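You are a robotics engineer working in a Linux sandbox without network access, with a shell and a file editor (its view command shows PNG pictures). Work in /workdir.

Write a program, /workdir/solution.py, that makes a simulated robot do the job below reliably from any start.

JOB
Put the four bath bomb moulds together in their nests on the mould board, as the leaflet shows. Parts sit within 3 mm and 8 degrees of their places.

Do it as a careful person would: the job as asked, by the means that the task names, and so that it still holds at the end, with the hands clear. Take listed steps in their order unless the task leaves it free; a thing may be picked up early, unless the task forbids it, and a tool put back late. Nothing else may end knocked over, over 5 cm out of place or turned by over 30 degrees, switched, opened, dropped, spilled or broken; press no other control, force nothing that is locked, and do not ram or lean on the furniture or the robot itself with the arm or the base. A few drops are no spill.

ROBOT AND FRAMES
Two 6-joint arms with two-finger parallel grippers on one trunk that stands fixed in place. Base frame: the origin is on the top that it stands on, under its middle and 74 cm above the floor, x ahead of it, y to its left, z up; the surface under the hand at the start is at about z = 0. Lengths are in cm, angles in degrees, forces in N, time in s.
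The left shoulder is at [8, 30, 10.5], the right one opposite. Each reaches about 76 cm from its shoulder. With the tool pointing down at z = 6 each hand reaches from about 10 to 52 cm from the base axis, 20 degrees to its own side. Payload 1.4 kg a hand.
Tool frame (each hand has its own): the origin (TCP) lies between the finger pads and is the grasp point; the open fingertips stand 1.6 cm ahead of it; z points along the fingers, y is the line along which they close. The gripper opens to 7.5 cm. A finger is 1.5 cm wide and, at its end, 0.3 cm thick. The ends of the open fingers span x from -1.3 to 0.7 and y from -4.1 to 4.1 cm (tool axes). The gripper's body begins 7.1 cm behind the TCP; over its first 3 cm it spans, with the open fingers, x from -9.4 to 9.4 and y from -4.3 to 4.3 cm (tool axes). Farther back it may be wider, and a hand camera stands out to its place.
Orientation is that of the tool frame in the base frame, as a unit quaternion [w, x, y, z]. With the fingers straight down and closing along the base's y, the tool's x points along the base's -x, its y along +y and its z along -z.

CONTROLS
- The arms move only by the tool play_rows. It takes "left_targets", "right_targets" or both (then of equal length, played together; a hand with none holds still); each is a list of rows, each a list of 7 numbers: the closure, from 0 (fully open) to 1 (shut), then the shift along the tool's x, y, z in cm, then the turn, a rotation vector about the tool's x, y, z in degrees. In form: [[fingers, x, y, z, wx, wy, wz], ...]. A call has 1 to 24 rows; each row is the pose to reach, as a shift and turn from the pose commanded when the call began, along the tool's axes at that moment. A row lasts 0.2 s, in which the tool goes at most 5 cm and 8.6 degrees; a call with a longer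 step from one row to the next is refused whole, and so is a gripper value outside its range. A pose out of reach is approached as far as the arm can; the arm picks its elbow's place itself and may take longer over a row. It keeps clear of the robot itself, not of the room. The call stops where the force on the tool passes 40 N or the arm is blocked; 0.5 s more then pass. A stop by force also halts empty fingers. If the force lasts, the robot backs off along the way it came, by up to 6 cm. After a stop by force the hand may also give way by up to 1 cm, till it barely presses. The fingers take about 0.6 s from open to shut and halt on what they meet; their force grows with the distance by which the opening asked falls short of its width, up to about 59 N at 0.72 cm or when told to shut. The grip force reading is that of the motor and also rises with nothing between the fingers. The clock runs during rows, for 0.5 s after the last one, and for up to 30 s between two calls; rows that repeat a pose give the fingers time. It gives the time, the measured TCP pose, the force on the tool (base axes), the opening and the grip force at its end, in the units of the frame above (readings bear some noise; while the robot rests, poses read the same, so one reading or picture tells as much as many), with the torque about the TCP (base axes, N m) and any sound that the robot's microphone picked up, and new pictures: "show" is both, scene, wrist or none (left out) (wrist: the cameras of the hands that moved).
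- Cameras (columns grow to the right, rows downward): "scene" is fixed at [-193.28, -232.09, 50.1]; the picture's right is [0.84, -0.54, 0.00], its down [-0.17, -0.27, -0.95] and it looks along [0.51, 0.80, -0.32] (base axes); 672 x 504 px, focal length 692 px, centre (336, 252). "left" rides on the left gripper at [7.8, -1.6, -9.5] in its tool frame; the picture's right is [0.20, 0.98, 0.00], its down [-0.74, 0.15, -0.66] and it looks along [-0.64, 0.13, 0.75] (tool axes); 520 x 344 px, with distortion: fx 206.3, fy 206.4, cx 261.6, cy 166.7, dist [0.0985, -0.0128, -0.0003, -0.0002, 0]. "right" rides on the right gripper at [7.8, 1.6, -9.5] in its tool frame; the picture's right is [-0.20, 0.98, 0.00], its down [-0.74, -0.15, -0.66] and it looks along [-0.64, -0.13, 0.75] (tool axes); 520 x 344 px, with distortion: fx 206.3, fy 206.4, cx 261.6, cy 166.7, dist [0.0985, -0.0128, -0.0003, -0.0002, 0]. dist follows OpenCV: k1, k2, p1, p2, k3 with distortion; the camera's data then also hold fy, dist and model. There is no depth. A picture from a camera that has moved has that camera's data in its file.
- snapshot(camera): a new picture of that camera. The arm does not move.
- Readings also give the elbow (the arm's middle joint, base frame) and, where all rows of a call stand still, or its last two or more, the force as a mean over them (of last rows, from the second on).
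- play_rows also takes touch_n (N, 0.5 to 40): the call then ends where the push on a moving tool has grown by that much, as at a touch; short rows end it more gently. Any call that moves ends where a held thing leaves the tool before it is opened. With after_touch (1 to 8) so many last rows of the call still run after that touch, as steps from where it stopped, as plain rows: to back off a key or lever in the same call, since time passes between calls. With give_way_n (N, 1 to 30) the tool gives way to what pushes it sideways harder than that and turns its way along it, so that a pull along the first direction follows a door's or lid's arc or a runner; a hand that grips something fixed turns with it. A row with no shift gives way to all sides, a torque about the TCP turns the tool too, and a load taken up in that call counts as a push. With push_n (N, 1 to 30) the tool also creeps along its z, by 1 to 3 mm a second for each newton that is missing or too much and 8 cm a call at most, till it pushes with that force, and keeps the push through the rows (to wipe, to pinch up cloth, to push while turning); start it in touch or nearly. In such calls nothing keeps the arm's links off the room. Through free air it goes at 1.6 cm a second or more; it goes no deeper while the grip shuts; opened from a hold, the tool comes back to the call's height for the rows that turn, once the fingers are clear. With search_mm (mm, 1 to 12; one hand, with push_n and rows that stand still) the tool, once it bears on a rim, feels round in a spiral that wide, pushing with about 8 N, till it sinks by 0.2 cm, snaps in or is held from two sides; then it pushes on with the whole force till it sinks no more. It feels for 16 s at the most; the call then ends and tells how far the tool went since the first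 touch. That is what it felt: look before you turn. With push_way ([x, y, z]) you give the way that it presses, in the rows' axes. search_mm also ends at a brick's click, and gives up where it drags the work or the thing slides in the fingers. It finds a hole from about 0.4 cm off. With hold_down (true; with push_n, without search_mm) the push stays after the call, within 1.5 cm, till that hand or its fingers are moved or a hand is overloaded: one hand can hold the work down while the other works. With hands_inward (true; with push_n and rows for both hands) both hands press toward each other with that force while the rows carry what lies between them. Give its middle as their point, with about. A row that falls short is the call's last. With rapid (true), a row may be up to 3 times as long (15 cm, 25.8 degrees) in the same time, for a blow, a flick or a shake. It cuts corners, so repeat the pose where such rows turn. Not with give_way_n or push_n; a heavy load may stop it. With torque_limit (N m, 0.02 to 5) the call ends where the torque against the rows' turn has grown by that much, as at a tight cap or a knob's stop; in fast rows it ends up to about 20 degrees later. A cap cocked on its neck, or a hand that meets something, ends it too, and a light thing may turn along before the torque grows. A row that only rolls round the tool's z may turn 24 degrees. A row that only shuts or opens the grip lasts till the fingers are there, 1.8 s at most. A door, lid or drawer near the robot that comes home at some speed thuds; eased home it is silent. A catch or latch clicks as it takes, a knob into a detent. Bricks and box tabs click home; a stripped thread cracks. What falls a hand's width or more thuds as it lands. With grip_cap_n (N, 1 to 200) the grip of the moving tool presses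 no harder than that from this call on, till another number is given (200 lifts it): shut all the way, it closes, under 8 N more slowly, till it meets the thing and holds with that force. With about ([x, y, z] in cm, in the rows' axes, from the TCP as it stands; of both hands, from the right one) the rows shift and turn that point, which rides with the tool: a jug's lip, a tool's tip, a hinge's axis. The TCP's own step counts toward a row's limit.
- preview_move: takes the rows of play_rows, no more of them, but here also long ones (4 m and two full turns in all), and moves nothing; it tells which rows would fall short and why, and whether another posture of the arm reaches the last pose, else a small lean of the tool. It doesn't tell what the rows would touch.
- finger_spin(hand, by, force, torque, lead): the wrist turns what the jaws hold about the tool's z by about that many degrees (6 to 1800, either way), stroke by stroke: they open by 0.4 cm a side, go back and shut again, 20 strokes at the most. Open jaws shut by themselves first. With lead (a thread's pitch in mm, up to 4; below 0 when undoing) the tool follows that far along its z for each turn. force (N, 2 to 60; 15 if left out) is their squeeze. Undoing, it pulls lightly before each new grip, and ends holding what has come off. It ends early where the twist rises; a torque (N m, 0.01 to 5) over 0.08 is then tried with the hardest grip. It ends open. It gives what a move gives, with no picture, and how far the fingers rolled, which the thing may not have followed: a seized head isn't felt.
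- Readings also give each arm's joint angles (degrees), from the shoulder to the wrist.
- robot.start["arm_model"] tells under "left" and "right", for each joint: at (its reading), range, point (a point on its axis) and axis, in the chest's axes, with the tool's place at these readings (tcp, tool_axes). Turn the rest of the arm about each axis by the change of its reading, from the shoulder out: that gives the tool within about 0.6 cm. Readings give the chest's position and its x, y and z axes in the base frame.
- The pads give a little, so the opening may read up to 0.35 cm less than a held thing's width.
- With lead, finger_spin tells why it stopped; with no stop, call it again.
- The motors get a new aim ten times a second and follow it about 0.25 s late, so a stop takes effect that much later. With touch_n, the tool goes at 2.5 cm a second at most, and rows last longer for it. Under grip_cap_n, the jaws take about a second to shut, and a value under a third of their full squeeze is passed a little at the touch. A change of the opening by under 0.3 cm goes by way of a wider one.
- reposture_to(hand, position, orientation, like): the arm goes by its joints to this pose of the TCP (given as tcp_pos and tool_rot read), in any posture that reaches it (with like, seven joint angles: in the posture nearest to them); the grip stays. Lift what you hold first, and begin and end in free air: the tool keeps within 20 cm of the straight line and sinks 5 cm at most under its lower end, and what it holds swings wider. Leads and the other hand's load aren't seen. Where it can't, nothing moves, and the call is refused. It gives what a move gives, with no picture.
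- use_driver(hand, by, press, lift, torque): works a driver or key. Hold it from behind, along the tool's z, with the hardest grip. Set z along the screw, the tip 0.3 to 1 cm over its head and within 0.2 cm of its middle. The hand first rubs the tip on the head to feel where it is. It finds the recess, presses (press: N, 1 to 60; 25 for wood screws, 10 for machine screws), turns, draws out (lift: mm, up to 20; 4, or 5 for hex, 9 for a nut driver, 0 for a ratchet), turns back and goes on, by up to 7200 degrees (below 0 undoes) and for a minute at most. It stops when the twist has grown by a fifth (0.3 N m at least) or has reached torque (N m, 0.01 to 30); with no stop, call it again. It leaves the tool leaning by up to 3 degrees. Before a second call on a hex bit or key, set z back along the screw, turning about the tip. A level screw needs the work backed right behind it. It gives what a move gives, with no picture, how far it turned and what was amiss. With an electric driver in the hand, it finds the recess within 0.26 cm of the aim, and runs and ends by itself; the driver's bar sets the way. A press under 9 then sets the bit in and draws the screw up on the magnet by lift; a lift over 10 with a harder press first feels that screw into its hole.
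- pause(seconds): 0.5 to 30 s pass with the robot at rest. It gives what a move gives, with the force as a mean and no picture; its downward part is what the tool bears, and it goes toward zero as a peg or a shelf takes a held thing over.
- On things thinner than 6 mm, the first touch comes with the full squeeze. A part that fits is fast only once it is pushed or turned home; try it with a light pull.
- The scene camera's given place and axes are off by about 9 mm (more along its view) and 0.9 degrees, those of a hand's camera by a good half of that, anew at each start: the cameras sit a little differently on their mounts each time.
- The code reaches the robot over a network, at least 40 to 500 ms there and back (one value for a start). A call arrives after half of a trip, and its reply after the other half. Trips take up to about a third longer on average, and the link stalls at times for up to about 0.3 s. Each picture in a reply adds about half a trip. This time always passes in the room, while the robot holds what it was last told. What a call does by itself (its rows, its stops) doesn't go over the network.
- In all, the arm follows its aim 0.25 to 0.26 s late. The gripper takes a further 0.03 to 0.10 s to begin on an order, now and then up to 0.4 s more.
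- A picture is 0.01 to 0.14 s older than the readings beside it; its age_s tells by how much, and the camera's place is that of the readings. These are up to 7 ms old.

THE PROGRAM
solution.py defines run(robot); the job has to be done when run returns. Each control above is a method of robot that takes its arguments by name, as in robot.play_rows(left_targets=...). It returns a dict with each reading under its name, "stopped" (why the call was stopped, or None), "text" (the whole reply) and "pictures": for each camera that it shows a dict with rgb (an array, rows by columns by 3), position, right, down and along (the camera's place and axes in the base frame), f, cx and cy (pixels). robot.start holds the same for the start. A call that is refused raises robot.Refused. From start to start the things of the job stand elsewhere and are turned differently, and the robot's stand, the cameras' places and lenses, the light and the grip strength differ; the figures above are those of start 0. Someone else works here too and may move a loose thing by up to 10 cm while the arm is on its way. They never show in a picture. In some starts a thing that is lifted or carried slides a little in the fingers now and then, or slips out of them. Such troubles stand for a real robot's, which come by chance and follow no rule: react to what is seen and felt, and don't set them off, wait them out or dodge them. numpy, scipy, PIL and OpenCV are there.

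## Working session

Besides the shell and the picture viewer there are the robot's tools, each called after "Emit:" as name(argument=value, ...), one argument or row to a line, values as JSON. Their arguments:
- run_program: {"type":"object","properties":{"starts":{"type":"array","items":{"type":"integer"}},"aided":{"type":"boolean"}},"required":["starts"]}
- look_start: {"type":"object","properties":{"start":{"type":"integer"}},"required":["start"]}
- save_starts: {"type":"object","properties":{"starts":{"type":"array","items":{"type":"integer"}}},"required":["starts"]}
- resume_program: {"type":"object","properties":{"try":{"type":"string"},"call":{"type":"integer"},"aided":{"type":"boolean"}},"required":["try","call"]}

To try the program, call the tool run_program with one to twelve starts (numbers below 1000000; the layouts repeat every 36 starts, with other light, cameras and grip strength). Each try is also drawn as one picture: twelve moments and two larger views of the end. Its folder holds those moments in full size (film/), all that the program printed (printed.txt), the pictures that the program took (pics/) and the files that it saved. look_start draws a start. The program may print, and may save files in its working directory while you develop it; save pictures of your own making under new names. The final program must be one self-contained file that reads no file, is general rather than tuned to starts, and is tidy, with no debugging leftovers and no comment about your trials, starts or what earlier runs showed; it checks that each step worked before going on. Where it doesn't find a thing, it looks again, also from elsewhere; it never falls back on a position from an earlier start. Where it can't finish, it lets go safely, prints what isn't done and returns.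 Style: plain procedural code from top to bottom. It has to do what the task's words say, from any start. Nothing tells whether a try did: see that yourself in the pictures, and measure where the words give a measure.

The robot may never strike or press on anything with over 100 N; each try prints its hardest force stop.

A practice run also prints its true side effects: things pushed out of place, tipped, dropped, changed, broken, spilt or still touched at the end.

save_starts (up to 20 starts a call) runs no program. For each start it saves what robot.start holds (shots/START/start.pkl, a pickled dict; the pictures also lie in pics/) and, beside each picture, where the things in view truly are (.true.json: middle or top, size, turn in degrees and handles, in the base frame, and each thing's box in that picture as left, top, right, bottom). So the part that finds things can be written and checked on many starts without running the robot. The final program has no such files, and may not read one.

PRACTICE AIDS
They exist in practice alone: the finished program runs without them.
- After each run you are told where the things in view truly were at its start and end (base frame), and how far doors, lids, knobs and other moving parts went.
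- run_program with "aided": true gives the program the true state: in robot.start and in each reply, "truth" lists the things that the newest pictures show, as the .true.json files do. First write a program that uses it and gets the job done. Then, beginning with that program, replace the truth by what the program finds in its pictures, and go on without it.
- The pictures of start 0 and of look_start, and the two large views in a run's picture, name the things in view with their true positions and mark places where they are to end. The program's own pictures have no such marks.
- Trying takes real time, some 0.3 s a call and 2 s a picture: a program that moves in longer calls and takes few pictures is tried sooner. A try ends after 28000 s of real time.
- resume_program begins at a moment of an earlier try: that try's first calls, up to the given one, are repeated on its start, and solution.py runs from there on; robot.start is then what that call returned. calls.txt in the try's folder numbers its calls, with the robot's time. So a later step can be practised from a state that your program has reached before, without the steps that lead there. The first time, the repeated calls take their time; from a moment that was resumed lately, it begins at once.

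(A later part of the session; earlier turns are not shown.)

```bash
cd /workdir; cat src/c_move.py
```

```text
# ---------------------------------------------------------------- keeping clear

def arm_balls(arm, q, opening):
    """Balls that cover the hand and, after those, the arm: centres, radii and how many are the hand's."""
    (shoulder, elbow, wrist, centre), T = arm_points(arm, q)
    body = np.vstack([BODY_BALLS, (*arm.mount[:3, 3], 2.0)])
    pitch = q[..., 1:4].sum(-1)
    motor = vector(-np.cos(pitch) * np.cos(q[..., 0]), -np.cos(pitch) * np.sin(q[..., 0]), np.sin(pitch))
    links = [centre, centre + 3 * motor, centre + 6.5 * motor, wrist, (2 * wrist + elbow) / 3,
             (wrist + 2 * elbow) / 3, elbow, (elbow + shoulder) / 2]
    points = [apply(T, on_fingers(FINGER_POINTS, opening)), apply(T, body[:, :3]), np.stack(links, -2)]
    radii = np.r_[np.zeros(2 * len(FINGER_POINTS)), body[:, 3], 3.3, 3.3, 3.3, 3.8, 3.8, 3.8, 5, 4.5]
    return np.concatenate(points, -2), radii, len(radii) - len(links)


def posts_of(S, name):
    """Upright cylinders that cover a part: x, y, radius, top."""
    T, height = where(S, name), HEIGHT[kind_of(name)]
    if tilt_of(T) > 0.2 or name in S.lost:
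        x, y, z = centre_of(S, name)
        return [(x, y, 3.8, z + 3)]
    x, y, z = T[:3, 3]
    if kind_of(name) == "plunger":
        return [(x, y, 2.5, z + 1.6), (x, y, 1.35, z + height)]
    return [(x, y, 2.5 if kind_of(name) == "base" else 2.9, z + height)]


def posts_but(S, skip):
    """The cylinders of all parts that are neither held nor skipped."""
    return [post for name, thing in S.things.items() if name != "board" and name not in skip
            and thing.on not in HANDS for post in posts_of(S, name)]


def post_gaps(points, posts):
    x, y, radius, top = np.reshape(posts, (-1, 4)).T
    out = np.hypot(points[..., :1] - x, points[..., 1:2] - y) - radius
    up = points[..., 2:] - top
    gaps = np.hypot(np.maximum(out, 0), np.maximum(up, 0)) + np.minimum(np.maximum(out, up), 0)
    return gaps.min(-1, initial=99)


def hull_gaps(points, corners):
    planes = ConvexHull(corners).equations
    return (points @ planes[:, :3].T + planes[:, 3]).max(-1)


def load_points(S, arm):
    """Points round the bottom and the top of the held part, and as far down as it may droop, in the tool frame."""
    kind = kind_of(arm.held)
    rings = [np.c_[polygon(2.8, 10), np.zeros(10)],
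             np.c_[polygon(1.3 if kind == "plunger" else 2.8, 6), np.full(6, HEIGHT[kind])]]
    points = apply(own_pose(S, arm.held), np.vstack(rings))
    return np.vstack([points, points + (0, 0, arm.droop)])


def body_gaps(S, arm, points, on_hand):
    """How far points of an arm are from the mast and the feet of the arms."""
    posts = [(-0.5, 0, 3.5, 99), (-0.9, 0, 7, 4.6), (*S.arms[HANDS[arm.hand == "left"]].base[:2], 8, 16)]
    own = post_gaps(points, [(*arm.base[:2], 6, 15)]) + 99 * (np.arange(points.shape[-2]) >= on_hand)
    return np.minimum(post_gaps(points, posts), own)


def clearance(S, arm, q, opening, skip=(), load=None, other_parked=True):
    """The room left, beyond a safe margin, at these true joint angles; and the lowest point's height."""
    points, radii, on_hand = arm_balls(arm, q, opening)
    floor = np.full(len(radii), 1.0)
    floor[[0, 1, len(FINGER_POINTS), len(FINGER_POINTS) + 1]] = -1.0
    if load is not None:
        points = np.concatenate([apply(forward(arm, q), load), points], -2)
        radii, floor = np.r_[np.zeros(len(load)), radii], np.r_[np.full(len(load), -1.0), floor]
        on_hand += len(load)
    other = S.arms[HANDS[arm.hand == "left"]]
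    gaps = [points[..., 2] - floor, (body_gaps(S, arm, points, on_hand) + radii + 1.2) / 2,
            post_gaps(points, posts_but(S, skip)) - 0.5]
    if "board" not in skip:
        gaps.append(hull_gaps(points, apply(where(S, "board"), box_corners((-9, -9, -5), (9, 9, RIM_TOP)))) - 0.2)
    gaps += [(hull_gaps(points, apply(S.leaflet, corners)) + radii) / 2 - 0.15 for corners in leaflet_boxes()]
    gaps.append(S.leaflet[0, 3] + 22 - points[..., 0])
    other_q = inverse(other, from_polar(other, home_of(other))) if other_parked else other.q
    centres, sizes, _ = arm_balls(other, other_q, other.opening)
    for centre, size in zip(centres[-15:], sizes[-15:]):
        gaps.append(length(points - centre) - size - 4)
    return (np.min(gaps, 0) - radii).min(-1) + S.slack, (points[..., 2] - radii).min(-1)


def joint_room(q):
    return np.minimum(q - JOINT_LOW, JOINT_HIGH - q).min(-1)


def pose_costs(S, arm, T, opening, skip=()):
    """How awkward tool poses are; infinite where out of reach or too near to anything."""
    q = inverse(arm, T)
    room = joint_room(q - S.state[arm.slot][:6]) - rad(1)
    costs, ok = np.full(room.shape, np.inf), room > 0
    if ok.any():
        gap = clearance(S, arm, q[ok], np.broadcast_to(opening, ok.shape)[ok], skip)[0]
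        costs[ok] = np.where(gap > 0, 3 * np.exp(-np.maximum(gap, 0) / 0.55) + 1.5 * np.exp(-room[ok] / rad(4))
                             + 0.05 * q[ok][:, 5] ** 2 + 0.3 * q[ok][:, 4] ** 2, np.inf)
    return costs


# ---------------------------------------------------------------- moving

def to_polar(arm, T):
    """A tool pose about the arm's axis: bearing, radius, height, yaw, lean, bank and outward tilt."""
    x, y, _ = T[:3, 3] - arm.base
    bearing = np.arctan2(y, x)
    yaw, pitch, bank = Rotation.from_matrix(turn(2, -bearing) @ T[:3, :3] @ DOWN).as_euler("ZYX")
    return np.array([bearing, np.hypot(x, y), T[2, 3], yaw, -pitch, bank, 0])


def from_polar(arm, polar):
    bearing, radius, z, yaw, lean, bank, tilt = np.moveaxis(np.asarray(polar, float), -1, 0)
    R = turn(2, bearing) @ turn(1, -tilt) @ turn(2, yaw) @ turn(1, -lean) @ turn(0, bank) @ DOWN
    return pose(R, vector(arm.base[0] + radius * np.cos(bearing), arm.base[1] + radius * np.sin(bearing), z))


def polar_gap(a, b):
    return length((b - a) * [(a[1] + b[1]) / 2, 1, 1, 12, 15, 15, 15])


def path_through(arm, corners):
    legs = [np.linspace(a, b, int(polar_gap(a, b) / 1.5) + 2)[1:] for a, b in zip(corners, corners[1:])]
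    return from_polar(arm, np.vstack([corners[:1]] + legs))


def rows_for(arm, poses):
    steps = twist(inv(forward(arm, arm.aim)) @ poses)
    for before, turned in zip(steps[:, 3:], steps[1:, 3:]):
        if length(turned - before) > np.pi:
            turned *= 1 - 2 * np.pi / length(turned)
    rows = np.c_[np.full(len(steps), arm.closure), steps[:, :3], np.degrees(steps[:, 3:])]
    return {arm.hand + "_targets": rows.tolist()}


def kept_from(S, arm, q):
    """Which of these joint commands the robot's own guard would cut short. It is asked only near its body."""
    q = q[np.linspace(0, len(q) - 1, min(len(q), 24)).round().astype(int)]
    points, radii, on_hand = arm_balls(arm, q, arm.opening)
    short = None
    if (body_gaps(S, arm, points, on_hand) - radii).min() < 3:
        with suppress(S.robot.Refused):
            preview = S.robot.preview_move(**rows_for(arm, forward(arm, q)))
            short = re.search(r"fall short: row ([\d, ]+)", preview["text"])
    return np.isin(np.arange(1, len(q) + 1), list(map(int, re.findall(r"\d+", short[1]))) if short else [])


def clear_paths(S, arm, goal, opening):
    """Paths to a goal that keep clear: first the shortest that are high enough to pass over any part."""
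    a, b = to_polar(arm, tool_now(S, arm)), to_polar(arm, goal)
    load = load_points(S, arm) if arm.held else None
    random, routes, others = np.random.default_rng(0), [[a, b]], []
    for k in range(500):
        height, radius, tilt = random.uniform((8, 18, -0.3), (20, 55, 0.4))
        vias = np.array([a, b])
        vias[:, 1] = np.clip(vias[:, 1], min(radius, 22), radius)
        vias[:, 2] = np.maximum(vias[:, 2], height)
        vias[:, 6] = max(tilt, 0) * (k % 3 > 0)
        if k % 2:
            vias += random.normal(0, (0.15, 3, 1.5, 0.2, 0.1, 0, 0), (2, 7))
        routes.append([a, *vias, b])
    for route in sorted(routes, key=lambda route: sum(map(polar_gap, route, route[1:]))):
        path = path_through(arm, route)
        q = inverse(arm, path)
        room = joint_room(q - S.state[arm.slot][:6])
        if room.min() < min(room[0], room[-1], rad(2)) - 0.005:
            continue
        gap, lowest = clearance(S, arm, q, opening, load=load, other_parked=False)
        way = np.r_[0, np.cumsum(length(np.diff(path[:, :3, 3], axis=0)))]
        spare = gap - np.minimum(1.2, np.minimum(gap[0] + 0.15 * way, gap[-1] + 0.15 * (way[-1] - way)))
        aside = [length(path[:, :2, 3] - path[end, :2, 3]) for end in (0, -1)]
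        above = lowest - np.minimum(7, np.minimum(lowest[0] + 0.6 * aside[0], lowest[-1] + 0.6 * aside[1]))
        if spare.min() > -0.2 and above.min() > -1:
            yield path
        elif spare.min() > -0.2 or gap.min() > min(gap[0], gap[-1], 0) - 0.1:
            others.append((min(spare.min(), -0.2) + 0.1 * min(above.min(), 0), path))
    yield from (path for _, path in sorted(others, key=lambda other: -other[0]))


def plan_path(S, arm, goal, opening, onward=()):
    """A clear path to a goal that the robot's guard lets the arm follow, and go on from to further poses."""
    for _, path in zip(range(12), clear_paths(S, arm, goal, opening)):
        short = kept_from(S, arm, joints_for(S, arm, np.array([*path[1:], *onward])) + arm.sag)
        if not short.any():
            return path
        if short[-1]:
            break
    raise NoWay("there is no clear way for the %s arm" % arm.hand)


def play(S, arm, poses, **options):
    """Play commanded poses as rows. A stop is trouble."""
    try:
        reply = S.robot.play_rows(**rows_for(arm, poses), **options)
    except S.robot.Refused as refusal:
        raise Trouble("a move was refused: %s" % refusal)
    take_readings(arm, reply)
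    arm.aim = inverse(arm, poses[-1])
    if reply["stopped"] or "out of reach" in reply["text"]:
        arm.aim, arm.in_step = arm.q, False
        raise Trouble("the %s arm stopped: %s" % (arm.hand, reply["stopped"] or "it fell short"))
    return reply


def get_in_step(S, arm):
    """Go to a pose given outright, so that the commanded pose is known again."""
    T = raised(forward(arm, arm.aim), 0.3)
    x, y, z, w = Rotation.from_matrix(T[:3, :3]).as_quat()
    try:
        take_readings(arm, S.robot.reposture_to(hand=arm.hand, position=T[:3, 3].tolist(), orientation=[w, x, y, z]))
    except S.robot.Refused:
        return
    arm.aim, arm.in_step = inverse(arm, T), True


def stand(S, arm, **options):
    return play(S, arm, forward(arm, arm.aim)[None], **options)


def look(S, arm):
    return make_view(arm, stand(S, arm, show="wrist")["pictures"][arm.hand])


def set_opening(S, arm, opening):
    arm.closure = float(np.clip(1 - opening / FULL_OPENING, 0, 1))
    stand(S, arm, grip_cap_n=GRIP_FORCE)


def drag(motion):
    """How far the command has to lead the joints against their friction in this motion."""
    return FRICTION * np.tanh(motion / rad(0.15))


def note_sag(arm, motion, trust):
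    """What the joints trail their command by, beyond friction, is sag under their load."""
    arm.sag = np.clip(arm.sag + trust * (arm.aim - arm.q - drag(motion) - arm.sag), -rad(2), rad(2))


def follow(S, arm, path):
    """Run along true tool poses, starting and ending each call gently."""
    q = np.clip(joints_for(S, arm, path) + arm.sag, JOINT_LOW, JOINT_HIGH)
    q += (arm.aim - q[0]) * np.linspace(1, 0, len(q))[:, None]
    steps = twist(inv(forward(arm, q[:-1])) @ forward(arm, q[1:]))
    effort = np.r_[0, np.cumsum(np.maximum(length(steps[:, :3]) / 2.6, length(steps[:, 3:]) / rad(5.2)) + 1e-6)]
    marks = np.linspace(0, effort[-1], int(effort[-1] / 21) + 2)
    for start, end in zip(marks, marks[1:]):
        s = np.linspace(0, 1, int(end - start) + 4)[1:]
        at = start + (end - start) * s * s * (3 - 2 * s)
        play(S, arm, forward(arm, vector(*[np.interp(at, effort, angles) for angles in q.T])))
    note_sag(arm, q[-1] - q[-2], 0.8)


def swing_to(S, arm, polar):
    follow(S, arm, path_through(arm, [to_polar(arm, tool_now(S, arm)), np.array(polar, float)]))


def home_of(arm):
    return np.array([rad(55) * np.sign(arm.base[1]), 22, 19, 0, rad(20), 0, 0])


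def park(S, arm):
    if polar_gap(to_polar(arm, tool_now(S, arm)), home_of(arm)) > 5:
        follow(S, arm, plan_path(S, arm, from_polar(arm, home_of(arm)), arm.opening))


def travel(S, arm, goal, opening=None, onward=()):
    """Take an arm to a pose, with the other arm out of its way. The fingers narrow before, and widen after."""
    park(S, S.arms[HANDS[arm.hand == "left"]])
    fade_wobble(S, arm, joints_for(S, arm, goal))
    opening = opening or arm.opening
    path = plan_path(S, arm, goal, min(opening, arm.opening), onward)
    if opening < arm.opening - 0.1:
        set_opening(S, arm, opening)
    follow(S, arm, path)
    if not arm.in_step:
        get_in_step(S, arm)
    if opening > arm.opening + 0.1 and not arm.held:
        set_opening(S, arm, opening)


def creep(S, arm, goal, tolerance, tries, point=np.eye(4), free=True):
    """Bring a point that rides with the tool straight to a pose close by, making up for sag and friction."""
    wanted = joints_for(S, arm, goal @ inv(point))
    if joint_room(wanted) < -rad(2):
        raise Trouble("the %s arm is at the end of its reach" % arm.hand)
    for _ in range(tries):
        q, start, end = arm.q, forward(arm, arm.q), forward(arm, wanted)
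        step = twist(inv(start) @ end)
        if max(length(((end - start) @ point)[:3, 3] * (1, 1, 0.5)), 4 * length(step[3:])) < tolerance:
            break
        count = min(21, int(max(length(step[:3]) / 0.7, length(step[3:]) / rad(3))) + 1)
        path = inverse(arm, start @ nudge(np.minimum(np.arange(count + 2) / count, 1)[:, None] * step))
        path = np.clip(path + arm.sag + drag(wanted - q), JOINT_LOW, JOINT_HIGH)[count == 1:]
        if count > 1 and kept_from(S, arm, path).any():
            raise Trouble("the %s arm would come too near the robot's body" % arm.hand)
        play(S, arm, forward(arm, path))
        note_sag(arm, arm.q - q, 0.4 * free)


def raised(T, height):
    return pose(t=vector(0, 0, height)) @ T


# ---------------------------------------------------------------- looking round

def sweep(S, arm, bearings, lean):
    """Pictures from a ring so near to the arm's own axis that nothing on the table reaches it."""
    for bearing in bearings:
        swing_to(S, arm, (rad(bearing) * np.sign(arm.base[1]), 22, 19, 0, rad(lean), 0, 0))
        S.views.append(look(S, arm))
    swing_to(S, arm, home_of(arm))


def survey(S):
    """Find the board and the leaflet, and with them the errors of both arms and their cameras."""
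    for arm in S.arms.values():
        swing_to(S, arm, np.r_[to_polar(arm, tool_now(S, arm))[0], home_of(arm)[1:]])
        get_in_step(S, arm)
        swing_to(S, arm, home_of(arm))
    for bearings, lean in (((45, 15, -15, -45, -70), 15), ((30, 0, -30, -58), 28), ((30, 0, -30, -58), 10)):
        for arm in S.arms.values():
            sweep(S, arm, bearings, lean)
            views = [view for view in S.views if view.arm is arm]
            if len(views) == len(bearings):
                fit_mount(arm, views)
                for view in views:
                    view.free = ~gripper_mask(arm, view.opening)
        if sum(find_board(S, view) for view in S.views) and find_leaflet(S):
            return
        S.things = {}
    raise Trouble("the board or the leaflet is not to be seen")


def viewpoints(S, arm, spots):
    """Clear poses to look from, and how well each shows each spot."""
    grid = np.meshgrid(rad(np.arange(-100, 101, 20)), (20, 28, 36, 44), (13, 18), rad([-95, -50, 0, 50, 95]),
                       rad([-15, 5, 25]), 0, 0)
    poses = from_polar(arm, np.reshape(grid, (7, -1)).T)
    poses = poses[pose_costs(S, arm, poses, FULL_OPENING) < 0.7]
    cameras = poses @ arm.mount
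    seen = apply(inv(cameras), spots)
    uv = pixels(arm.lens, seen)
    room = cv2.distanceTransform(np.pad(~gripper_mask(arm, FULL_OPENING), 1).astype(np.uint8), cv2.DIST_L2, 3)
    whole = (seen[..., 2] > 1) & (sample(room, uv) > 3.5 * arm.lens.focal[0] / np.maximum(seen[..., 2], 1))
    steep = (cameras[:, 2:3, 3] - spots[:, 2]) / length(seen)
    return poses, whole * np.clip((55 - length(seen)) / 25, 0, 1) * np.clip((steep - 0.25) / 0.3, 0, 1)


def search(S, spots, interest, found, most):
    """Look from one place after another, at what is of most interest, until found(view) says so."""
    options = {hand: viewpoints(S, arm, spots) for hand, arm in S.arms.items()}
    interest = np.array(interest, float)
    for _ in range(most):
        gains = {}
        for hand, (poses, shows) in options.items():
            far = length(twist(inv(tool_now(S, S.arms[hand])) @ poses) * [1, 1, 1, 10, 10, 10])
            gains[hand] = shows @ interest / (1 + far / 150)
        hand = max(gains, key=lambda hand: gains[hand].max(initial=0))
        if gains[hand].max(initial=0) == 0:
            break
        k, (poses, shows) = gains[hand].argmax(), options[hand]
        interest *= 1 - 0.85 * shows[k]
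        shows[length(twist(inv(poses[k]) @ poses) * [1, 1, 1, 10, 10, 10]) < 9] = 0
        try:
            travel(S, S.arms[hand], poses[k], None if S.arms[hand].held else FULL_OPENING)
        except Trouble:
            continue
        S.views.append(look(S, S.arms[hand]))
        if found(S.views[-1]):
            return True
    return False


def table_spots(S):
    """A grid over the part of the table that belongs to the job."""
    x, y = np.reshape(np.meshgrid(np.arange(-40, 18, 3), np.arange(-54, 49, 3)), (2, -1))
    spots = apply(S.leaflet, vector(x, y, 2.0))
    outside = np.min([hull_gaps(spots, apply(S.leaflet, corners)) for corners in leaflet_boxes()], 0) > 1
    feet = [(0, 0, 6, 9)] + [(*arm.base[:2], 6, 9) for arm in S.arms.values()]
    return spots[outside & (post_gaps(spots, feet) > 0)]


def examine(S, name, spot, guesses):
    """Look at a spot from several sides. Tells whether a part is there, in a pose guessed or in any other."""
    options = [(arm, *viewpoints(S, arm, spot[None])) for arm in S.arms.values()]
    arm, poses, shows = max(options, key=lambda option: option[2].sum() * (1 + (option[0] is S.views[-1].arm)))
    ways = (poses @ arm.mount)[:, :3, 3] - spot
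    worth = shows[:, 0] * np.clip(22 / length(ways), 0, 1)
    ways /= length(ways)[:, None]
    views, blobs = [], []
    for _ in range(6):
        if len(views) == 4 or worth.max(initial=0) == 0:
            break
        k = worth.argmax()
        worth *= np.minimum(length(ways - ways[k]), 1)
        with suppress(Trouble):
            travel(S, arm, poses[k], FULL_OPENING)
            view = look(S, arm)
            if guesses and find_in_seat(S, view, name):
                return True
            blob = find_stray(S, view, name, spot)
            if blob is not None and length(blob.at - spot) < 9:
                blobs.append(blob)
            elif not guesses:
                worth *= 0.5 * bool(blobs)
                continue
            views.append(view)
    return len(views) > 1 and find_stance(S, name, views, blobs, guesses)


def examine_mould(S, name):
    """Look whether a part that was last seen over one of the moulds has landed in or on it."""
    for family, at in NEST.items():
        tall = any(HEIGHT[kind_of(other)] > 4 for other in S.done if family_of(other) == family)
        spot = apply(where(S, "board"), [(*at, 7 if tall else 3)])[0]
        if name in S.things and length((centre_of(S, name) - spot)[:2]) < 4:
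            return examine(S, name, spot, cocked_poses(S, name) if family == family_of(name) else [])
    return False


def search_parts(S):
    """Look for upright parts where the pictures so far showed the table least well."""
    spots = table_spots(S)
    interest = np.prod([1 - 0.7 * shown_in(S, view, spots) for view in S.views], 0)

    def found(view):
        find_parts(S, view, ORDER, 0.85)
        return all(name in S.things for name in ORDER)

    search(S, spots, interest, found, 12)


def failures_of(S, name):
    return sum(failed[0] == name for failed in S.failed)


def search_part(S, name):
    """Look for a part, however it lies: first about where it was last seen, then all over the table."""
    spots, examined = table_spots(S), []
    last = np.r_[where(S, name if name in S.things else "board")[:2, 3], 2]
    interest = 1 + 60 * np.exp(-(length(spots - last) / 11) ** 2) * (name in S.things)
    if failures_of(S, name) > 1:
        S.astray.add(name)

    def found(view):
        if len(examined) > 1:
            S.astray.discard(name)
        if name in find_parts(S, view, ORDER, 0.85) or find_in_seat(S, view, name):
            return True
        blob = find_stray(S, view, name, last)
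        if blob is None or blob.reach > 42 or length(spots - blob.at).min() > 7:
            return False
        if len(examined) > 5 or sum(length(blob.at - spot) < 6 for spot in examined) > 1:
            return False
        examined.append(blob.at)
        return examine(S, name, blob.at, [])

    if not (examine_mould(S, name) or search(S, spots, interest, found, 22)):
        raise Impasse("the %s is not to be seen" % name)
    S.lost.discard(name)


def search_board(S):
    """Look for the board about where it was last seen, then farther off."""
    spots = table_spots(S)
    interest = 0.02 + np.exp(-(length(spots - where(S, "board")[:3, 3]) / 13) ** 2)
    if not search(S, spots, interest, lambda view: find_board(S, view), 14):
        raise Impasse("the board is not to be seen")
    S.lost.discard("board")


def shown_in(S, view, spots):
    seen = apply(inv(camera_pose(S, view)), spots)
    free = cv2.erode(view.free.astype(np.uint8), np.ones((41, 41)), borderValue=0)
    return (seen[:, 2] > 1) & (length(seen) < 42) & (sample(free, pixels(view.arm.lens, seen)[None])[0] > 0)


def study_board(S):
    """Look at the board from several sides with each arm, which shows the arms' errors."""
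    spots = apply(where(S, "board"), [(*at, RIM_TOP) for at in NEST.values()])
    for arm in S.arms.values():
        poses, shows = viewpoints(S, arm, spots)
        q, visited = inverse(arm, poses), [view.q for view in S.views if view.arm is arm]
        for _ in range(3):
            novelty = np.min([length((q - other) * [2, 2, 2, 1.5, 1.5, 0.7]) for other in visited], 0)
            worth = np.minimum(novelty, 1.5) * np.maximum(shows.sum(1) - 2.2, 0)
            if worth.max(initial=0) > 0:
                visited.append(q[worth.argmax()])
                try:
                    travel(S, arm, poses[worth.argmax()])
                except Trouble:
                    continue
                S.views.append(look(S, arm))
                find_board(S, S.views[-1])
    find_leaflet(S)
```

```bash
cd /workdir; cat src/d_job.py | head -340
```

```text
# ---------------------------------------------------------------- planning grasps

def grip_lines(name):
    """The lines along which a part can be gripped: angle, middle between the pads, width and cost."""
    family, kind = name.split()
    outline = SHAPES[name].prisms[2 if kind == "plunger" else 0][0]
    if kind == "plunger" or family == "round":
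        return [(rad(angle), outline.mean(0), np.ptp(outline[:, 0]), 0) for angle in range(0, 180, 15)]
    lines = []
    for angle, cost in {"heart": [(41, 0), (-41, 0), (0, 0.4), (90, 1), (17, 2.5), (-17, 2.5), (67, 3.5), (-67, 3.5)],
                        "hexagon": [(30 * k, 1.6 * (k % 2 == 0)) for k in range(6)],
                        "star": [(72 * k, 0) for k in range(5)]}[family]:
        axes = turn(2, rad(angle))[:2, :2]
        across, along = (outline @ axes).T
        ends = [along[across > across.max() - 0.04], along[across < across.min() + 0.04]]
        centre = axes @ [(across.max() + across.min()) / 2, (max(map(min, ends)) + min(map(max, ends))) / 2]
        lines.append((rad(angle), centre, np.ptp(across), cost))
    return lines


def grasp_table(rows, depth):
    """Tool poses in a part's frame, each with the part's width there, an opening and a cost."""
    poses, widths, spares, costs = map(np.array, zip(*rows))
    return Record(poses=poses, widths=widths, openings=np.minimum(widths + spares, FULL_OPENING), costs=costs,
                  depth=depth)


def top_grasps(name):
    """Grasps from above. For tight places some have a narrow opening, or the hand banked to one side."""
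    kind, rows = kind_of(name), []
    depth, spare, bank = {"base": (0.8, 2.2, 8), "plunger": (1.15, 3.6, 12)}.get(kind, (2.2, 2.2, 12))
    styles = [(spare, 0, 0), (1.1, 0, 0.7), (1.5, rad(bank), 2), (1.5, -rad(bank), 2)]
    for (angle, centre, width, cost), side, lean, (spare, bank, extra) in product(
            grip_lines(name), rad([90, -90]), rad(LEANS), styles):
        G = flat(0, 0, 0, angle + side) @ pose(turn(0, bank)) @ hand_pose((0, 0, 0), 0, lean)
        pad, tips = apply(G, [(-0.15, 0, 1.6 - depth / 2)])[0], apply(G, FINGER_POINTS[:2] * (1, 0, 1))
        G[:3, 3] = (*(centre - pad[:2]), HEIGHT[kind] - depth - tips[:, 2].min())
        rows.append((G, width, spare, cost + extra + ((lean - rad(14)) / rad(28)) ** 2))
    return grasp_table(rows, depth)


def end_grasps(name):
    """Grasps by its two ends, or by the faces of a plunger's head, for a part that lies in a tight place."""
    outline, rows = outline_of(family_of(name)), []
    width = SHAPES[name].prisms[0][3] if kind_of(name) == "plunger" else HEIGHT[kind_of(name)]
    for angle, side, (tips, extra) in product(rad(np.arange(0, 360, 15)), rad([90, -90]), ((1.1, 0), (1.5, 1))):
        G = flat(0, 0, width / 2, angle) @ pose(turn(1, -np.pi / 2) @ turn(2, side), (tips + 1.6, 0, 0))
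        beneath = (outline @ turn(2, angle)[:2, :2])[:, 0].max()
        rows.append((G, width, 1.4, 3 + extra + 3 * max(2.3 - beneath, 0)))
    return rows


def side_grasps(name):
    """Grasps at the waist, or at a plunger's knob, for a part that has fallen over."""
    plunger, rows = kind_of(name) == "plunger", []
    height = 4.6 if plunger else HEIGHT[kind_of(name)] / 2
    for (angle, centre, width, cost), side, lean, (spare, extra) in product(
            grip_lines(name), rad([90, -90]), rad(SIDE_LEANS), ((2.2, 0), (1.2, 0.7))):
        if lean > rad(-80) or not plunger:
            G = hand_pose((*centre, height), angle + side, lean) @ pose(t=(0.1, 0, -0.5 - 0.2 * plunger))
            rows.append((G, width, spare, cost / 2 + extra))
    return grasp_table(rows + end_grasps(name), 3.7)


GRASPS = {name: top_grasps(name) for name in ORDER}
SIDE_GRASPS = {name: side_grasps(name) for name in ORDER}


def backed_off(T, rise):
    """Tool poses drawn back, between straight up and along the fingers, until they are higher by rise."""
    way = np.array([0, 0, 0.6]) - T[..., :3, 2]
    return pose(t=way * rise / way[..., 2:]) @ T


def beside(S, name):
    """The things that the fingers come close to when they grip a part."""
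    return ["board"] + kin_of(name) if S.things[name].on == "board" else [name]


def rim_costs(S, name, T, opening):
    """How far fingertips that open at these tool poses would catch the rim of a pan and drag it to the part."""
    tips = apply(T, on_fingers(FINGER_POINTS[:2], opening))
    beyond = np.max([-np.sign(off_rim(pan, [centre_of(S, name)])) * off_rim(pan, tips) for pan in S.pans], 0)
    return 4 * (np.clip(beyond + 0.65, 0, 1.5) * np.clip((PAN_RIM + 0.3 - tips[..., 2]) / 0.3, 0, 1)).max(-1)


def screened(S, arm, name, T):
    """At which of these tool poses other parts stand between the camera and a part."""
    middle = centre_of(S, name)
    sight = middle + np.linspace(0.15, 0.9, 12)[:, None] * ((T @ arm.mount)[:, None, :3, 3] - middle)
    return post_gaps(sight, posts_but(S, beside(S, name))).min(1) < 0


def pick_costs(S, arm, name, grasps):
    """For each grasp: how awkward it is to get there with open fingers. Those that failed count as worse."""
    T, skip = where(S, name) @ grasps.poses, beside(S, name)
    over = backed_off(T, grasps.depth + 2.5)
    costs = (grasps.costs + rim_costs(S, name, T, grasps.openings) + pose_costs(S, arm, T, grasps.openings, skip)
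             + 0.5 * pose_costs(S, arm, over, grasps.openings, skip))
    if name in S.astray:
        costs += (T[:, 2, 1] / 0.25) ** 2 + 5 * screened(S, arm, name, over)
    for failed_name, hand, G in S.failed:
        if (failed_name, hand) == (name, arm.hand):
            costs += 2 * (abs(grasps.poses - G).max((1, 2)) < 0.2)
    return np.where(T[:, 2, 2] < -0.55, costs, np.inf)


def turns_of(name):
    return flat(0, 0, 0, np.arange(SYMMETRY[family_of(name)]) * period_of(name))


def seat_costs(S, arm, name, grasps):
    """For each grasp and each of the part's like turns: how awkward it is to seat it."""
    seat, entry = seat_of(name)
    T = where(S, "board") @ seat @ turns_of(name) @ grasps[:, None]
    opening = GRASPS[name].widths.max() + 1.2
    skip = ["board"] + kin_of(name)
    over = raised(T, max(entry + 1.5, GRASPS[name].depth + 0.8))
    return (pose_costs(S, arm, T, opening, skip) + pose_costs(S, arm, over, opening, skip)) * 0.7


def plain_cells(S, view, xs, ys):
    """Which cells of the table a picture shows to be bare, and which it shows at all."""
    grey = cv2.GaussianBlur(view.image.mean(2), (0, 0), 1.0)
    slope = np.hypot(*np.gradient(np.log(grey + 20)))
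    busy = ((slope > 0.022) | (length(view.chroma) > 0.05)).astype(np.uint8)
    busy, shown = from_above(S, view, cv2.dilate(busy, np.ones((5, 5))), xs, ys, 0.0)
    return shown & (busy == 0), shown


def free_spots(S, name):
    """Bare places on the table, well away from everything else, to set a part down."""
    xs, ys = np.arange(10, 46, 0.5), np.arange(-40, 40, 0.5) + S.leaflet[1, 3]
    disc = cv2.getStructuringElement(cv2.MORPH_ELLIPSE, (15, 15))
    bare = np.any([cv2.erode(plain_cells(S, view, xs, ys)[0].astype(np.uint8), disc, borderValue=0)
                   for view in S.views], 0)
    spots = vector(*np.meshgrid(xs, ys), 0.0)[::3, ::3][bare[::3, ::3]]
    posts = posts_but(S, [name]) + [(0, 0, 8, 9)] + [(*arm.base[:2], 10, 9) for arm in S.arms.values()]
    gaps = [post_gaps(spots, posts + S.shunned),
            hull_gaps(spots, apply(S.leaflet, box_corners((0, -21, -9), (20, 21, 9)))),
            hull_gaps(spots, apply(where(S, "board"), box_corners((-9, -9, -9), (9, 9, 9)))) + 1]
    chosen = []
    for spot in spots[np.argsort(-np.min(gaps, 0))][:np.sum(np.min(gaps, 0) > 5)]:
        if all(length(spot - other) > 4 for other in chosen):
            chosen.append(spot)
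    return np.reshape(chosen, (-1, 3))


def rest_costs(S, name, rests):
    """For poses of a part on the table: how awkward it is to bring it from there to its seat."""
    grasps, best = GRASPS[name], np.full(rests.shape[:-2], np.inf)
    for arm in S.arms.values():
        costs = grasps.costs + seat_costs(S, arm, name, grasps.poses).min(1)
        for k in np.argsort(costs)[:24]:
            if costs[k] < np.inf:
                T = rests @ grasps.poses[k]
                best = np.minimum(best, costs[k] + 1.5 * pose_costs(S, arm, T, grasps.openings[k], [name]))
    return best


def rests_for(S, name):
    """Upright poses on bare places, and how awkward it is to go on from each."""
    spots = free_spots(S, name)
    rests = flat(spots[:, :1], spots[:, 1:2], 0, rad(np.arange(0, 360, 30))).reshape(-1, 4, 4)
    return rests, np.minimum(rest_costs(S, name, rests), 20)


def by_ends(G):
    return abs(G[2, 1]) > 0.7


def tipped(name, G, tilt):
    """The pose of a part that is held at G, tipped about a line across the fingers, just above the table."""
    line = np.arctan2(*G[1::-1, int(not by_ends(G))])
    T = pose(turn(2, line) @ turn(0, tilt) @ turn(2, -line)) @ inv(middle_of(name))
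    return raised(T, 0.1 - apply(T, SHAPES[name].points)[:, 2].min())


def righting_costs(S, name, rests):
    """For poses of a part that lies alike in all of them: how awkward it is to grip it so as to stand it up."""
    grasps, best = SIDE_GRASPS[name], np.full(len(rests), 20.0)
    T = rests[0] @ grasps.poses
    fitting = (abs(T[:, 2, 1]) < 0.1) & (T[:, 2, 2] < -0.7) & (grasps.poses[:, 2, 2] < -0.3)
    for arm, k in product(S.arms.values(), np.flatnonzero(fitting)[::2]):
        best = np.minimum(best, pose_costs(S, arm, rests @ grasps.poses[k], grasps.openings[k], [name]))
    return best


def plan_release(S, arm, name, G, width, rests, onward, thorough):
    """The best way to set down a part held at G: upright, tipped so little that it rights itself, or lying."""
    best = Record(cost=np.inf)
    tilts = [(tilt, cost) for tilt, cost in RELEASE_TILTS if tilt > 45 or not by_ends(G)]
    for (tilt, cost), sign, flip in product(tilts, (1, -1), flips_of(name)):
        T = rests @ tipped(name, inv(flip) @ G, sign * rad(tilt)) @ inv(flip)
        if len(T) and cost + onward.min() < best.cost and (T[0] @ G)[2, 2] < -0.5 and (tilt or sign > 0):
            costs = cost + 1.5 * pose_costs(S, arm, T @ G, min(width + 2.2, FULL_OPENING), [name])
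            costs += onward if tilt < 45 else righting_costs(S, name, T) if thorough else onward.min()
            k = costs.argmin()
            if costs[k] < best.cost:
                best = Record(cost=costs[k], T=T[k], upright=tilt < 45, rest=rests[k] if tilt < 45 else T[k])
    return best


def plan_moves(S, name):
    """Arms and grasps that bring a part to its seat or else to a better place, the best first."""
    fallen = tilt_of(where(S, name)) > rad(40)
    grasps, plans = (SIDE_GRASPS if fallen else GRASPS)[name], []
    picks = {hand: pick_costs(S, arm, name, grasps) for hand, arm in S.arms.items()}

    def plan(cost, hand, k, direct):
        return Record(cost=cost, arm=S.arms[hand], G=grasps.poses[k], width=grasps.widths[k],
                      opening=grasps.openings[k], depth=grasps.depth, direct=direct)

    for hand in () if fallen else HANDS:
        costs = picks[hand] + seat_costs(S, S.arms[hand], name, grasps.poses).min(1)
        plans += [plan(costs[k], hand, k, True) for k in np.argsort(costs)[:20]]
    plans.sort(key=lambda plan: plan.cost)
    while plans and plans[0].cost <= 3:
        yield plans.pop(0)
    rests, onward = rests_for(S, name)
    for hand, arm in S.arms.items():
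        for k in np.argsort(picks[hand])[:30 if fallen else 20]:
            if picks[hand][k] < np.inf:
                release = plan_release(S, arm, name, grasps.poses[k], grasps.widths[k], rests, onward, False)
                plans.append(plan(picks[hand][k] + release.cost + 2, hand, k, False))
    yield from sorted((plan for plan in plans if plan.cost < np.inf), key=lambda plan: plan.cost)


# ---------------------------------------------------------------- picking

def on_board(S):
    return ["board"] + [name for name, thing in S.things.items() if thing.on == "board"]


def move_thing(S, name, on, spread):
    """Note that a part, where it is now, has passed to a hand, the board or the table."""
    under = tool_now(S, S.arms[on]) if on in HANDS else where(S, "board") if on == "board" else np.eye(4)
    set_thing(S, name, on, inv(under) @ where(S, name), spread)


def approach(S, name):
    """Take a hand over a part by the best plan that there is a way for, with less room to spare if need be."""
    for S.slack in (0, 0.3, 0.6)[min(failures_of(S, name) // 3, 2):]:
        for plan in plan_moves(S, name):
            T = where(S, name) @ plan.G
            with suppress(NoWay):
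                travel(S, plan.arm, backed_off(T, plan.depth + 2.5), plan.opening, [T])
                return plan
    S.lost.add(name)
    raise Impasse("no grasp brings the %s to its nest" % name)


def see_part(S, arm, name):
    """Look whether a part that is not held is still there, or near by, and what stands around it."""
    view = look(S, arm)
    S.views.append(view)
    if S.things[name].on == "board":
        seen = (name in observe(S, view, on_board(S)) or name in S.astray
                and locate(S, view, name, [("board", own_pose(S, name), (0.8, 0.8, 5, 8))], WIDE_REACHES, 0.55))
    else:
        guess = ("table", where(S, name), (0.8, 0.8, 5, 8) if name in S.astray else (0.8, 0.25, 0.1, 8))
        seen = (name in find_parts(S, view, [name]) or locate(S, view, name, [guess], WIDE_REACHES, 0.65)
                or name in observe(S, view, [name], (8, 5, 3, 3, 2, 2)))
        find_parts(S, view, [other for other in ORDER if other != name], 0.85)
        S.pans = [find_pan(S, [view], pan) if abs(off_rim(pan, [centre_of(S, name)])) < 7 else pan for pan in S.pans]
    if not seen:
        raise Lost(name)


def pick(S, name):
    """Go over a part, check by sight that all is as planned, grip it and lift it. Gives the arm."""
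    for _ in range(4):
        plan, planned = approach(S, name), where(S, name)
        arm, rim = plan.arm, rim_costs(S, name, planned @ plan.G, plan.opening)
        S.failed.append((name, arm.hand, plan.G))
        see_part(S, arm, name)
        change, T = twist(inv(planned) @ where(S, name)), where(S, name) @ plan.G
        room = clearance(S, arm, inverse(arm, T), arm.opening, beside(S, name))[0]
        if (length(change[:3]) < 1.5 and length(change[3:]) < rad(12) and room > -0.25
                and rim_costs(S, name, T, plan.opening) < rim + 1.2):
            break
        S.failed.pop()
    else:
        raise Trouble("the %s does not keep its place" % name)
    creep(S, arm, backed_off(where(S, name) @ plan.G, plan.depth + 0.6), 0.2, 2)
    if name not in observe(S, look(S, arm), [name]):
        raise Lost(name)
    for tolerance in (0.1, 0.1, 0.12, 0.15, 0.18):
        creep(S, arm, where(S, name) @ plan.G, tolerance, 1)
    set_opening(S, arm, 0)
    stand(S, arm)
    if not -0.7 - 0.3 * (name in S.astray) < arm.opening - plan.width < 0.4:
        set_opening(S, arm, plan.opening)
        raise Lost(name)
    move_thing(S, name, arm.hand, (0.25, 0.15, 2, 5 + 7 * (name in S.astray)))
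    arm.held, arm.droop, arm.attempts, arm.taken_from = name, 0, 0 if plan.direct else 3, tool_now(S, arm)
    lift_clear(S, arm)
    see_load(S, arm, look(S, arm))
    S.failed.pop()
    return arm


def lift_clear(S, arm):
    """Raise the held part straight up until it is clear of all around it, as far as the joints allow."""
    ends = raised(tool_now(S, arm), np.arange(0, 9, 0.5))
    points = apply(ends, load_points(S, arm))
    gaps = np.minimum(post_gaps(points, posts_but(S, ())), points[..., 2] - RIM_TOP).min(1)
    beyond = joint_room(joints_for(S, arm, ends)) < -rad(1)
    creep(S, arm, ends[np.argmax(np.minimum(gaps, 0.9) - 9 * beyond)], 0.3, 1)


def check_grip(arm):
    if arm.opening < EMPTY:
        raise Trouble("the %s has left the fingers" % arm.held)


def see_load(S, arm, view):
    """Measure how the part sits in the fingers. If it does not show, it may hang lower and has to be put down."""
    name = arm.held
    check_grip(arm)
    T, count = own_pose(S, name), max(0.65 * len(visible_edges(S, view, name, S.state).points), 25)
    guesses = [(arm.hand, T, (0.3, 0.3, 4, 6))]
    guesses += [(arm.hand, pose(turn(1, rad(swing)), (0, 0, slide + 1)) @ raised(T, -1), (0.4, 0.4, 6, 6))
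                for slide, swing in product((0, 0.7, 1.5, 2.3), (0, 14, -14, 28, -28, 42, -42))]
    if not (locate(S, view, name, guesses[:1], (12, 8, 5, 3, 3, 2, 2), 0.7, count)
            or locate(S, view, name, guesses, WIDE_REACHES, 0.55, count)):
        arm.droop, arm.attempts = 3.5, max(arm.attempts, 3)
        raise Trouble("the %s does not show in the fingers" % name)
    arm.droop = 0


# ---------------------------------------------------------------- placing

def carry(S, arm, T, tolerance, tries, free=True):
    """Creep until the held part is at T."""
    creep(S, arm, T, tolerance, tries, own_pose(S, arm.held), free)
    check_grip(arm)
```

```bash
cd /workdir; cat src/d_job.py | tail -n +341; cat src/z_dev.py | sed -n 1,220p | head -60
```

```text
def see_work(S, arm):
    """One picture of the held part and the board, which shows how they stand to each other."""
    view, name = look(S, arm), arm.held
    check_grip(arm)
    loosen(S, name, (0.015, 0.015, 0.15, 0.15))
    loosen(S, "board", (0.01, 0, 0, 0.03))
    seen = observe(S, view, on_board(S) + [name])
    if name not in seen:
        see_load(S, arm, view)
    if not set(seen) - {name}:
        if not (find_board(S, view) and observe(S, view, on_board(S) + [name])):
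            raise Lost("board")
    return view


def check_holder(S, view, name):
    """Make sure that what a part goes over or into still stands in its seat."""
    holder = holder_of(name)
    if holder:
        count, share = fit_edges(S, view, [holder], (5, 3, 3, 2, 2)).fits[holder]
        if count >= 30 and share < 0.4:
            raise Lost(holder)


def off_seat(S, name):
    """A part's pose as seen from its seat."""
    return inv(where(S, "board") @ seat_of(name)[0]) @ where(S, name)


def turned_by(name, T):
    """How far a part at T is turned from the nearest of the turns in which it looks alike."""
    return wrap(yaw_of(T), period_of(name)) * (family_of(name) != "round")


def goal_of(S, name, height, toward_holder=1.0):
    """A part's pose at a height over its seat, drawn a share of the way to where its holder stands."""
    now, holder = off_seat(S, name), holder_of(name)
    T = off_seat(S, holder) if holder else np.eye(4)
    yaw = yaw_of(now) - turned_by(name, now) + toward_holder * turned_by(name, T)
    return where(S, "board") @ seat_of(name)[0] @ flat(*(toward_holder * T[:2, 3]), height, yaw)


def miss_of(S, name, goal):
    """How far a part's bottom outline is off to the side of a goal."""
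    T = inv(goal) @ where(S, name)
    return length(T[:2, 3]) + 2 * abs(turned_by(name, T))


def hover(S, arm, name):
    """Bring the held part over its seat, wherever the board turns out to be."""
    seat, entry = seat_of(name)
    for _ in range(4):
        costs = seat_costs(S, arm, name, inv(own_pose(S, name))[None])[0]
        if costs.min() == np.inf:
            arm.attempts += 2
            raise Trouble("this grasp does not reach the nest of the %s" % name)
        T = where(S, "board") @ seat @ turns_of(name)[costs.argmin()] @ inv(own_pose(S, name))
        over, board = raised(T, entry + np.arange(4, 1, -0.5)), where(S, "board")
        travel(S, arm, over[np.argmax(pose_costs(S, arm, over, arm.opening, kin_of(name)) < np.inf)], None, [T])
        view = see_work(S, arm)
        change = twist(inv(board) @ where(S, "board"))
        if length(change[:3]) < 1.5 and length(change[3:]) < rad(8):
            return check_holder(S, view, name)
    raise Trouble("the board does not keep its place")


def lower_past(S, arm, name, edge, toward_holder):
    """Line the held part up just over an edge and lower it past. Where it catches, try a little to one side."""
    for shift in ((0, 0), (0, 0), (0.14, 0), (-0.14, 0), (0, 0.14), (0, -0.14)):
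        aside = pose(t=tool_now(S, arm)[:3, :2] @ shift * (1, 1, 0))
        for _ in range(3):
            carry(S, arm, aside @ goal_of(S, name, edge + 0.3, toward_holder), 0.07, 3)
            see_work(S, arm)
            if miss_of(S, name, aside @ goal_of(S, name, edge, toward_holder)) < 0.11:
                break
        carry(S, arm, aside @ goal_of(S, name, edge - 0.55, toward_holder), 0, 1, False)
        if off_seat(S, name)[2, 3] > edge - 0.25:
            carry(S, arm, aside @ goal_of(S, name, max(edge - 0.9, -0.3), toward_holder), 0, 1, False)
        if off_seat(S, name)[2, 3] < edge - 0.25:
            return
    arm.attempts += 1
    raise Trouble("the %s does not go in" % name)


def draw_back(S, arm, rise):
    """Draw the empty fingers up and back, less far if the joints don't allow it."""
    ends = np.array([backed_off(tool_now(S, arm), share * rise) for share in (1, 0.8, 0.6, 0.3)])
    creep(S, arm, ends[np.argmax(joint_room(joints_for(S, arm, ends)) > -rad(1))], 0.5, 1)


def let_go(S, arm, spare, rise):
    """Open the fingers and draw back. Where they jam in something as they open, grip again and try higher up."""
    wide = min(arm.opening + spare, FULL_OPENING)
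    for attempt in range(4):
        if attempt:
            set_opening(S, arm, 0)
            creep(S, arm, raised(tool_now(S, arm), 0.4), 0.1, 2)
        set_opening(S, arm, wide)
        stand(S, arm)
        if arm.opening > wide - 0.35:
            break
    arm.held = None
    draw_back(S, arm, rise)


def insert(S, arm, name):
    """Bring the held part over its seat, line it up by sight, lower it and let go."""
    entry, holder = seat_of(name)[1], holder_of(name)
    hover(S, arm, name)
    carry(S, arm, goal_of(S, name, entry + 1.2), 0.2, 1)
    see_work(S, arm)
    lower_past(S, arm, name, entry, 1)
    if holder:
        loosen(S, holder, (0.06, 0, 0, 1))
    if kind_of(name) == "sleeve":
        lower_past(S, arm, name, RIM_TOP - BOARD_TOP, 0.2)
    if kind_of(name) == "plunger":
        for height in np.linspace(entry - 0.5, 0.05, 4)[1:]:
            carry(S, arm, goal_of(S, name, height), 0, 1, False)
            if off_seat(S, name)[2, 3] > height + 0.6:
                break
    see_work(S, arm)
    if off_seat(S, name)[2, 3] > 0.45 or tilt_of(off_seat(S, name)) > rad(5):
        raise Trouble("the %s does not go down" % name)
    move_thing(S, name, "board", (0.12, 0.15, 1.5, 3))
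    below_rim = RIM_TOP - apply(tool_now(S, arm), on_fingers(FINGER_POINTS[:2], arm.opening))[:, 2].min()
    if below_rim > 0.15:
        creep(S, arm, raised(tool_now(S, arm), below_rim - 0.05), 0.06, 2)
    let_go(S, arm, 1.3, GRASPS[name].depth + 2.5)


def is_seated(S, name):
    """A part that is level and all the way down is held in its place by the nest or the part around it."""
    T = off_seat(S, name)
    return (length(T[:2, 3]) < 0.55 and abs(T[2, 3]) < (0.36 if kind_of(name) == "plunger" else 0.27)
            and abs(turned_by(name, T)) < rad(14 if kind_of(name) == "base" else 7) and tilt_of(T) < rad(4))


def note_seated(S, name):
    """A seated part stands level at the height of its seat."""
    T = off_seat(S, name)
    set_thing(S, name, "board", seat_of(name)[0] @ flat(*T[:2, 3], 0, yaw_of(T)), (0.08, 0.01, 0.1, 1.5))
    S.done.append(name)
    S.astray.discard(name)


def put_away(S, arm):
    """Set the held part down on a place that is seen to be bare, from which it can be picked afresh."""
    name = arm.held
    plan = plan_release(S, arm, name, inv(own_pose(S, name)), arm.opening, *rests_for(S, name), True)
    if plan.cost == np.inf:
        S.slack = min(S.slack + 0.3, 0.6)
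        raise Trouble("there is no place to put the %s down" % name)
    T, spot = plan.T @ inv(own_pose(S, name)), (plan.rest @ middle_of(name))[:2, 3]
    S.shunned.append((*spot, 0, 9))
    over = raised(T, np.arange(7, 2, -1.0))
    travel(S, arm, over[np.argmax(pose_costs(S, arm, over, arm.opening) < np.inf)], None, [T])
    view = look(S, arm)
    check_grip(arm)
    with suppress(Trouble):
        see_load(S, arm, view)
    view.free &= cv2.dilate(silhouette(arm.lens, name, in_camera(S, view, name)).astype(np.uint8),
                            np.ones((17, 17))) == 0
    bare, shown = plain_cells(S, view, *(spot[:, None] + np.arange(-2.5, 2.6, 0.5)))
    if (shown & ~bare).sum() > 25 and arm.attempts < 7:
        raise Trouble("the place for the %s is taken" % name)
    carry(S, arm, raised(plan.T, 1.2), 0.2, 2)
    carry(S, arm, plan.T, 0.1, 2, False)
    S.shunned.pop()
    set_thing(S, name, "table", plan.rest, (1, 0.1, 0.1 if plan.upright else 5, 8))
    (S.astray.discard if plan.upright else S.astray.add)(name)
    let_go(S, arm, 2.2, 5)


def put_back(S, arm):
    """Set the held part down where it was picked up."""
    travel(S, arm, raised(arm.taken_from, 4), None, [arm.taken_from])
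    creep(S, arm, arm.taken_from, 0.2, 2)
    move_thing(S, arm.held, "table", (1, 0.1, 5, 8))
    let_go(S, arm, 1.3, 5)


# ---------------------------------------------------------------- the job

def advance(S, name):
    """Bring a part from wherever it is to its seat or to a better place, or first put away what is held."""
    if "board" in S.lost:
        search_board(S)
    arm = next((arm for arm in S.arms.values() if arm.held), None)
    if arm is None:
        S.slack = 0
        if name in S.lost or name not in S.things:
            search_part(S, name)
        if S.things[name].on == "board" and is_seated(S, name):
            return note_seated(S, name)
        arm = pick(S, name)
    arm.attempts += 1
    if arm.attempts > 3 or arm.held != name:
        return put_away(S, arm)
    insert(S, arm, name)
    see_part(S, arm, name)
    if is_seated(S, name):
        note_seated(S, name)


def note_lost(S, names):
    S.lost.update(names)
    S.done = [name for name in S.done if name not in names]


def note_dropped(S, arm):
    """Until it is found, a dropped part counts as standing on the highest thing under it."""
    name, arm.held = arm.held, None
    x, y, _ = centre_of(S, name)
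    tops = [top for *at, radius, top in posts_but(S, [name]) if length(np.subtract(at, (x, y))) < radius + 1]
    set_thing(S, name, "table", flat(x, y, max(tops, default=0)), (5, 5, 0, 0))
    note_lost(S, [name])
    S.astray.add(name)


def recover(S, trouble):
    """Note what has got lost, and draw a hand that is among the things up into the open."""
    if isinstance(trouble, Lost):
        note_lost(S, trouble.args)
    for arm in S.arms.values():
        if arm.held:
            stand(S, arm)
        if arm.held and arm.opening < EMPTY:
            note_dropped(S, arm)
        if arm.held:
            lift_clear(S, arm)
        elif tool_now(S, arm)[2, 3] < 13:
            draw_back(S, arm, min(15 - tool_now(S, arm)[2, 3], 5))
    if isinstance(trouble, Impasse) and S.done and "board" not in S.lost:
        check_board(S)


def find_all(S):
    """Look round for the board, the leaflet and the parts."""
    survey(S)
    study_board(S)
    for view in S.views:
        find_parts(S, view, ORDER, 0.85)
    if not all(name in S.things for name in ORDER):
        search_parts(S)
    find_leaflet(S)
    S.pans = [find_pan(S, S.views, S.leaflet @ flat(*at, 0)) for at in PAN_PLACES]


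def check_board(S):
    """Look over the board again, and strike off the parts that do not show in their seats."""
    unseen = set(S.done) - {holder_of(name) for name in S.done if kind_of(name) == "sleeve"}

    def found(view):
        for name in unseen:
            loosen(S, name, (0.05, 0.15, 1, 1))
        seen = observe(S, view, on_board(S)) or find_board(S, view) and observe(S, view, on_board(S))
        unseen.difference_update(name for name in seen or () if name in unseen and is_seated(S, name))
        return not unseen

    spots = apply(where(S, "board"), [(*at, 4) for at in NEST.values()])
    search(S, spots, np.ones(len(spots)), found, 6)
    note_lost(S, unseen)


def wind_up(S):
    """Set down what is still held and take the hands well away."""
    ways = ((0, put_away), (0.3, put_away), (0.3, put_back), (0.6, put_back))
    for arm, (S.slack, set_down) in product(S.arms.values(), ways):
        with suppress(Trouble):
            if arm.held:
                arm.attempts += 3
                set_down(S, arm)
            park(S, arm)


def left_to_do(S):
    return [name for name in ORDER if name not in S.done]


def assemble(S):
    """Put the parts in place in the leaflet's order, going back to any that is found to have left its place."""
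    patience = dict.fromkeys(ORDER, 28)
    while left_to_do(S) and patience[left_to_do(S)[0]] > 0:
        name = left_to_do(S)[0]
        patience[name] -= 1
        try:
            advance(S, name)
            if not left_to_do(S):
                check_board(S)
        except Trouble as trouble:
            print("%s: %s" % (name, "lost sight of the %s" % trouble if isinstance(trouble, Lost) else trouble))
            patience[name] -= 6 * isinstance(trouble, Impasse)
            with suppress(Trouble):
                recover(S, trouble)


def run(robot):
    S = new_world(robot)
    try:
        find_all(S)
        try:
            assemble(S)
        finally:
            wind_up(S)
    except Trouble as trouble:
        print(trouble)
    left = left_to_do(S)
    print("Not in place: %s." % ", ".join(left) if left else "All four moulds are put together.")


# ================================================================ development hooks
import pickle, time, sys, traceback
np.set_printoptions(precision=2, suppress=True, linewidth=200)
DEV = Record(log=None, calls=[], truth={}, S=None, t0=time.time(), n=0, fits=[], fresh=set(), shots={}, open=None, last=None)


def say(*a):
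    print('[%d]' % len(DEV.calls), *a, file=DEV.log, flush=True)


class Proxy:
    def __init__(self, robot):
        self.r, self.start, self.Refused = robot, robot.start, robot.Refused
        self.note(robot.start)

    def note(self, reply):
        if reply.get('pictures'):
            DEV.fresh = set()
        for t in reply.get('truth') or []:
            o = DEV.truth.get(t['name'])
            if o and DEV.S and 'hose' not in t['name'] and (length(np.subtract(o['centre'], t['centre'])) > .5 or abs(o.get('tilt', 0) - t.get('tilt', 0)) > 8) and t['name'].replace(' mould', '') not in [a.held for a in DEV.S.arms.values()] + [DEV.last]:
                say('MOVED', t['name'], o['centre'], o.get('yaw'), '->', t['centre'], t.get('yaw'), t.get('tilt'))
            DEV.truth[t['name']] = t
            DEV.fresh.add(t['name'])

    def __getattr__(self, name):
        def call(**k):
            if LIMIT and len(DEV.calls) >= LIMIT:
                raise ValueError('limit')
            if DEV.open is not None:
                DEV.shots[DEV.open]['after'], DEV.open = snap(DEV.S), None
            try:
                reply = getattr(self.r, name)(**k)
            except self.Refused as e:
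                DEV.calls.append((name, k, str(e)))
                say('REFUSED', name, e)
                raise
            keep = dict(reply)
            keep['pictures'] = {c: dict(p, rgb=cv2.imencode('.png', p['rgb'])[1]) for c, p in (reply.get('pictures') or {}).items()}
            keep['aim'] = {h: a.aim for h, a in DEV.S.arms.items()}
            DEV.calls.append((name, k, keep))
            self.note(reply)
            if name == 'preview_move':
                return reply
            if reply.get('stopped'):
                say('STOPPED', reply['stopped'])
            for line in reply['text'].split('\n'):
                if 'sound' in line or 'heard' in line or 'short' in line:
                    say('TEXT', line[:200])
            return reply
        return call


def true_pose(name):
    key = 'mould board' if name == 'board' else name.replace(' ', ' mould ')
    t = DEV.truth.get(key)
    if not t or key not in DEV.fresh:
        return None
```

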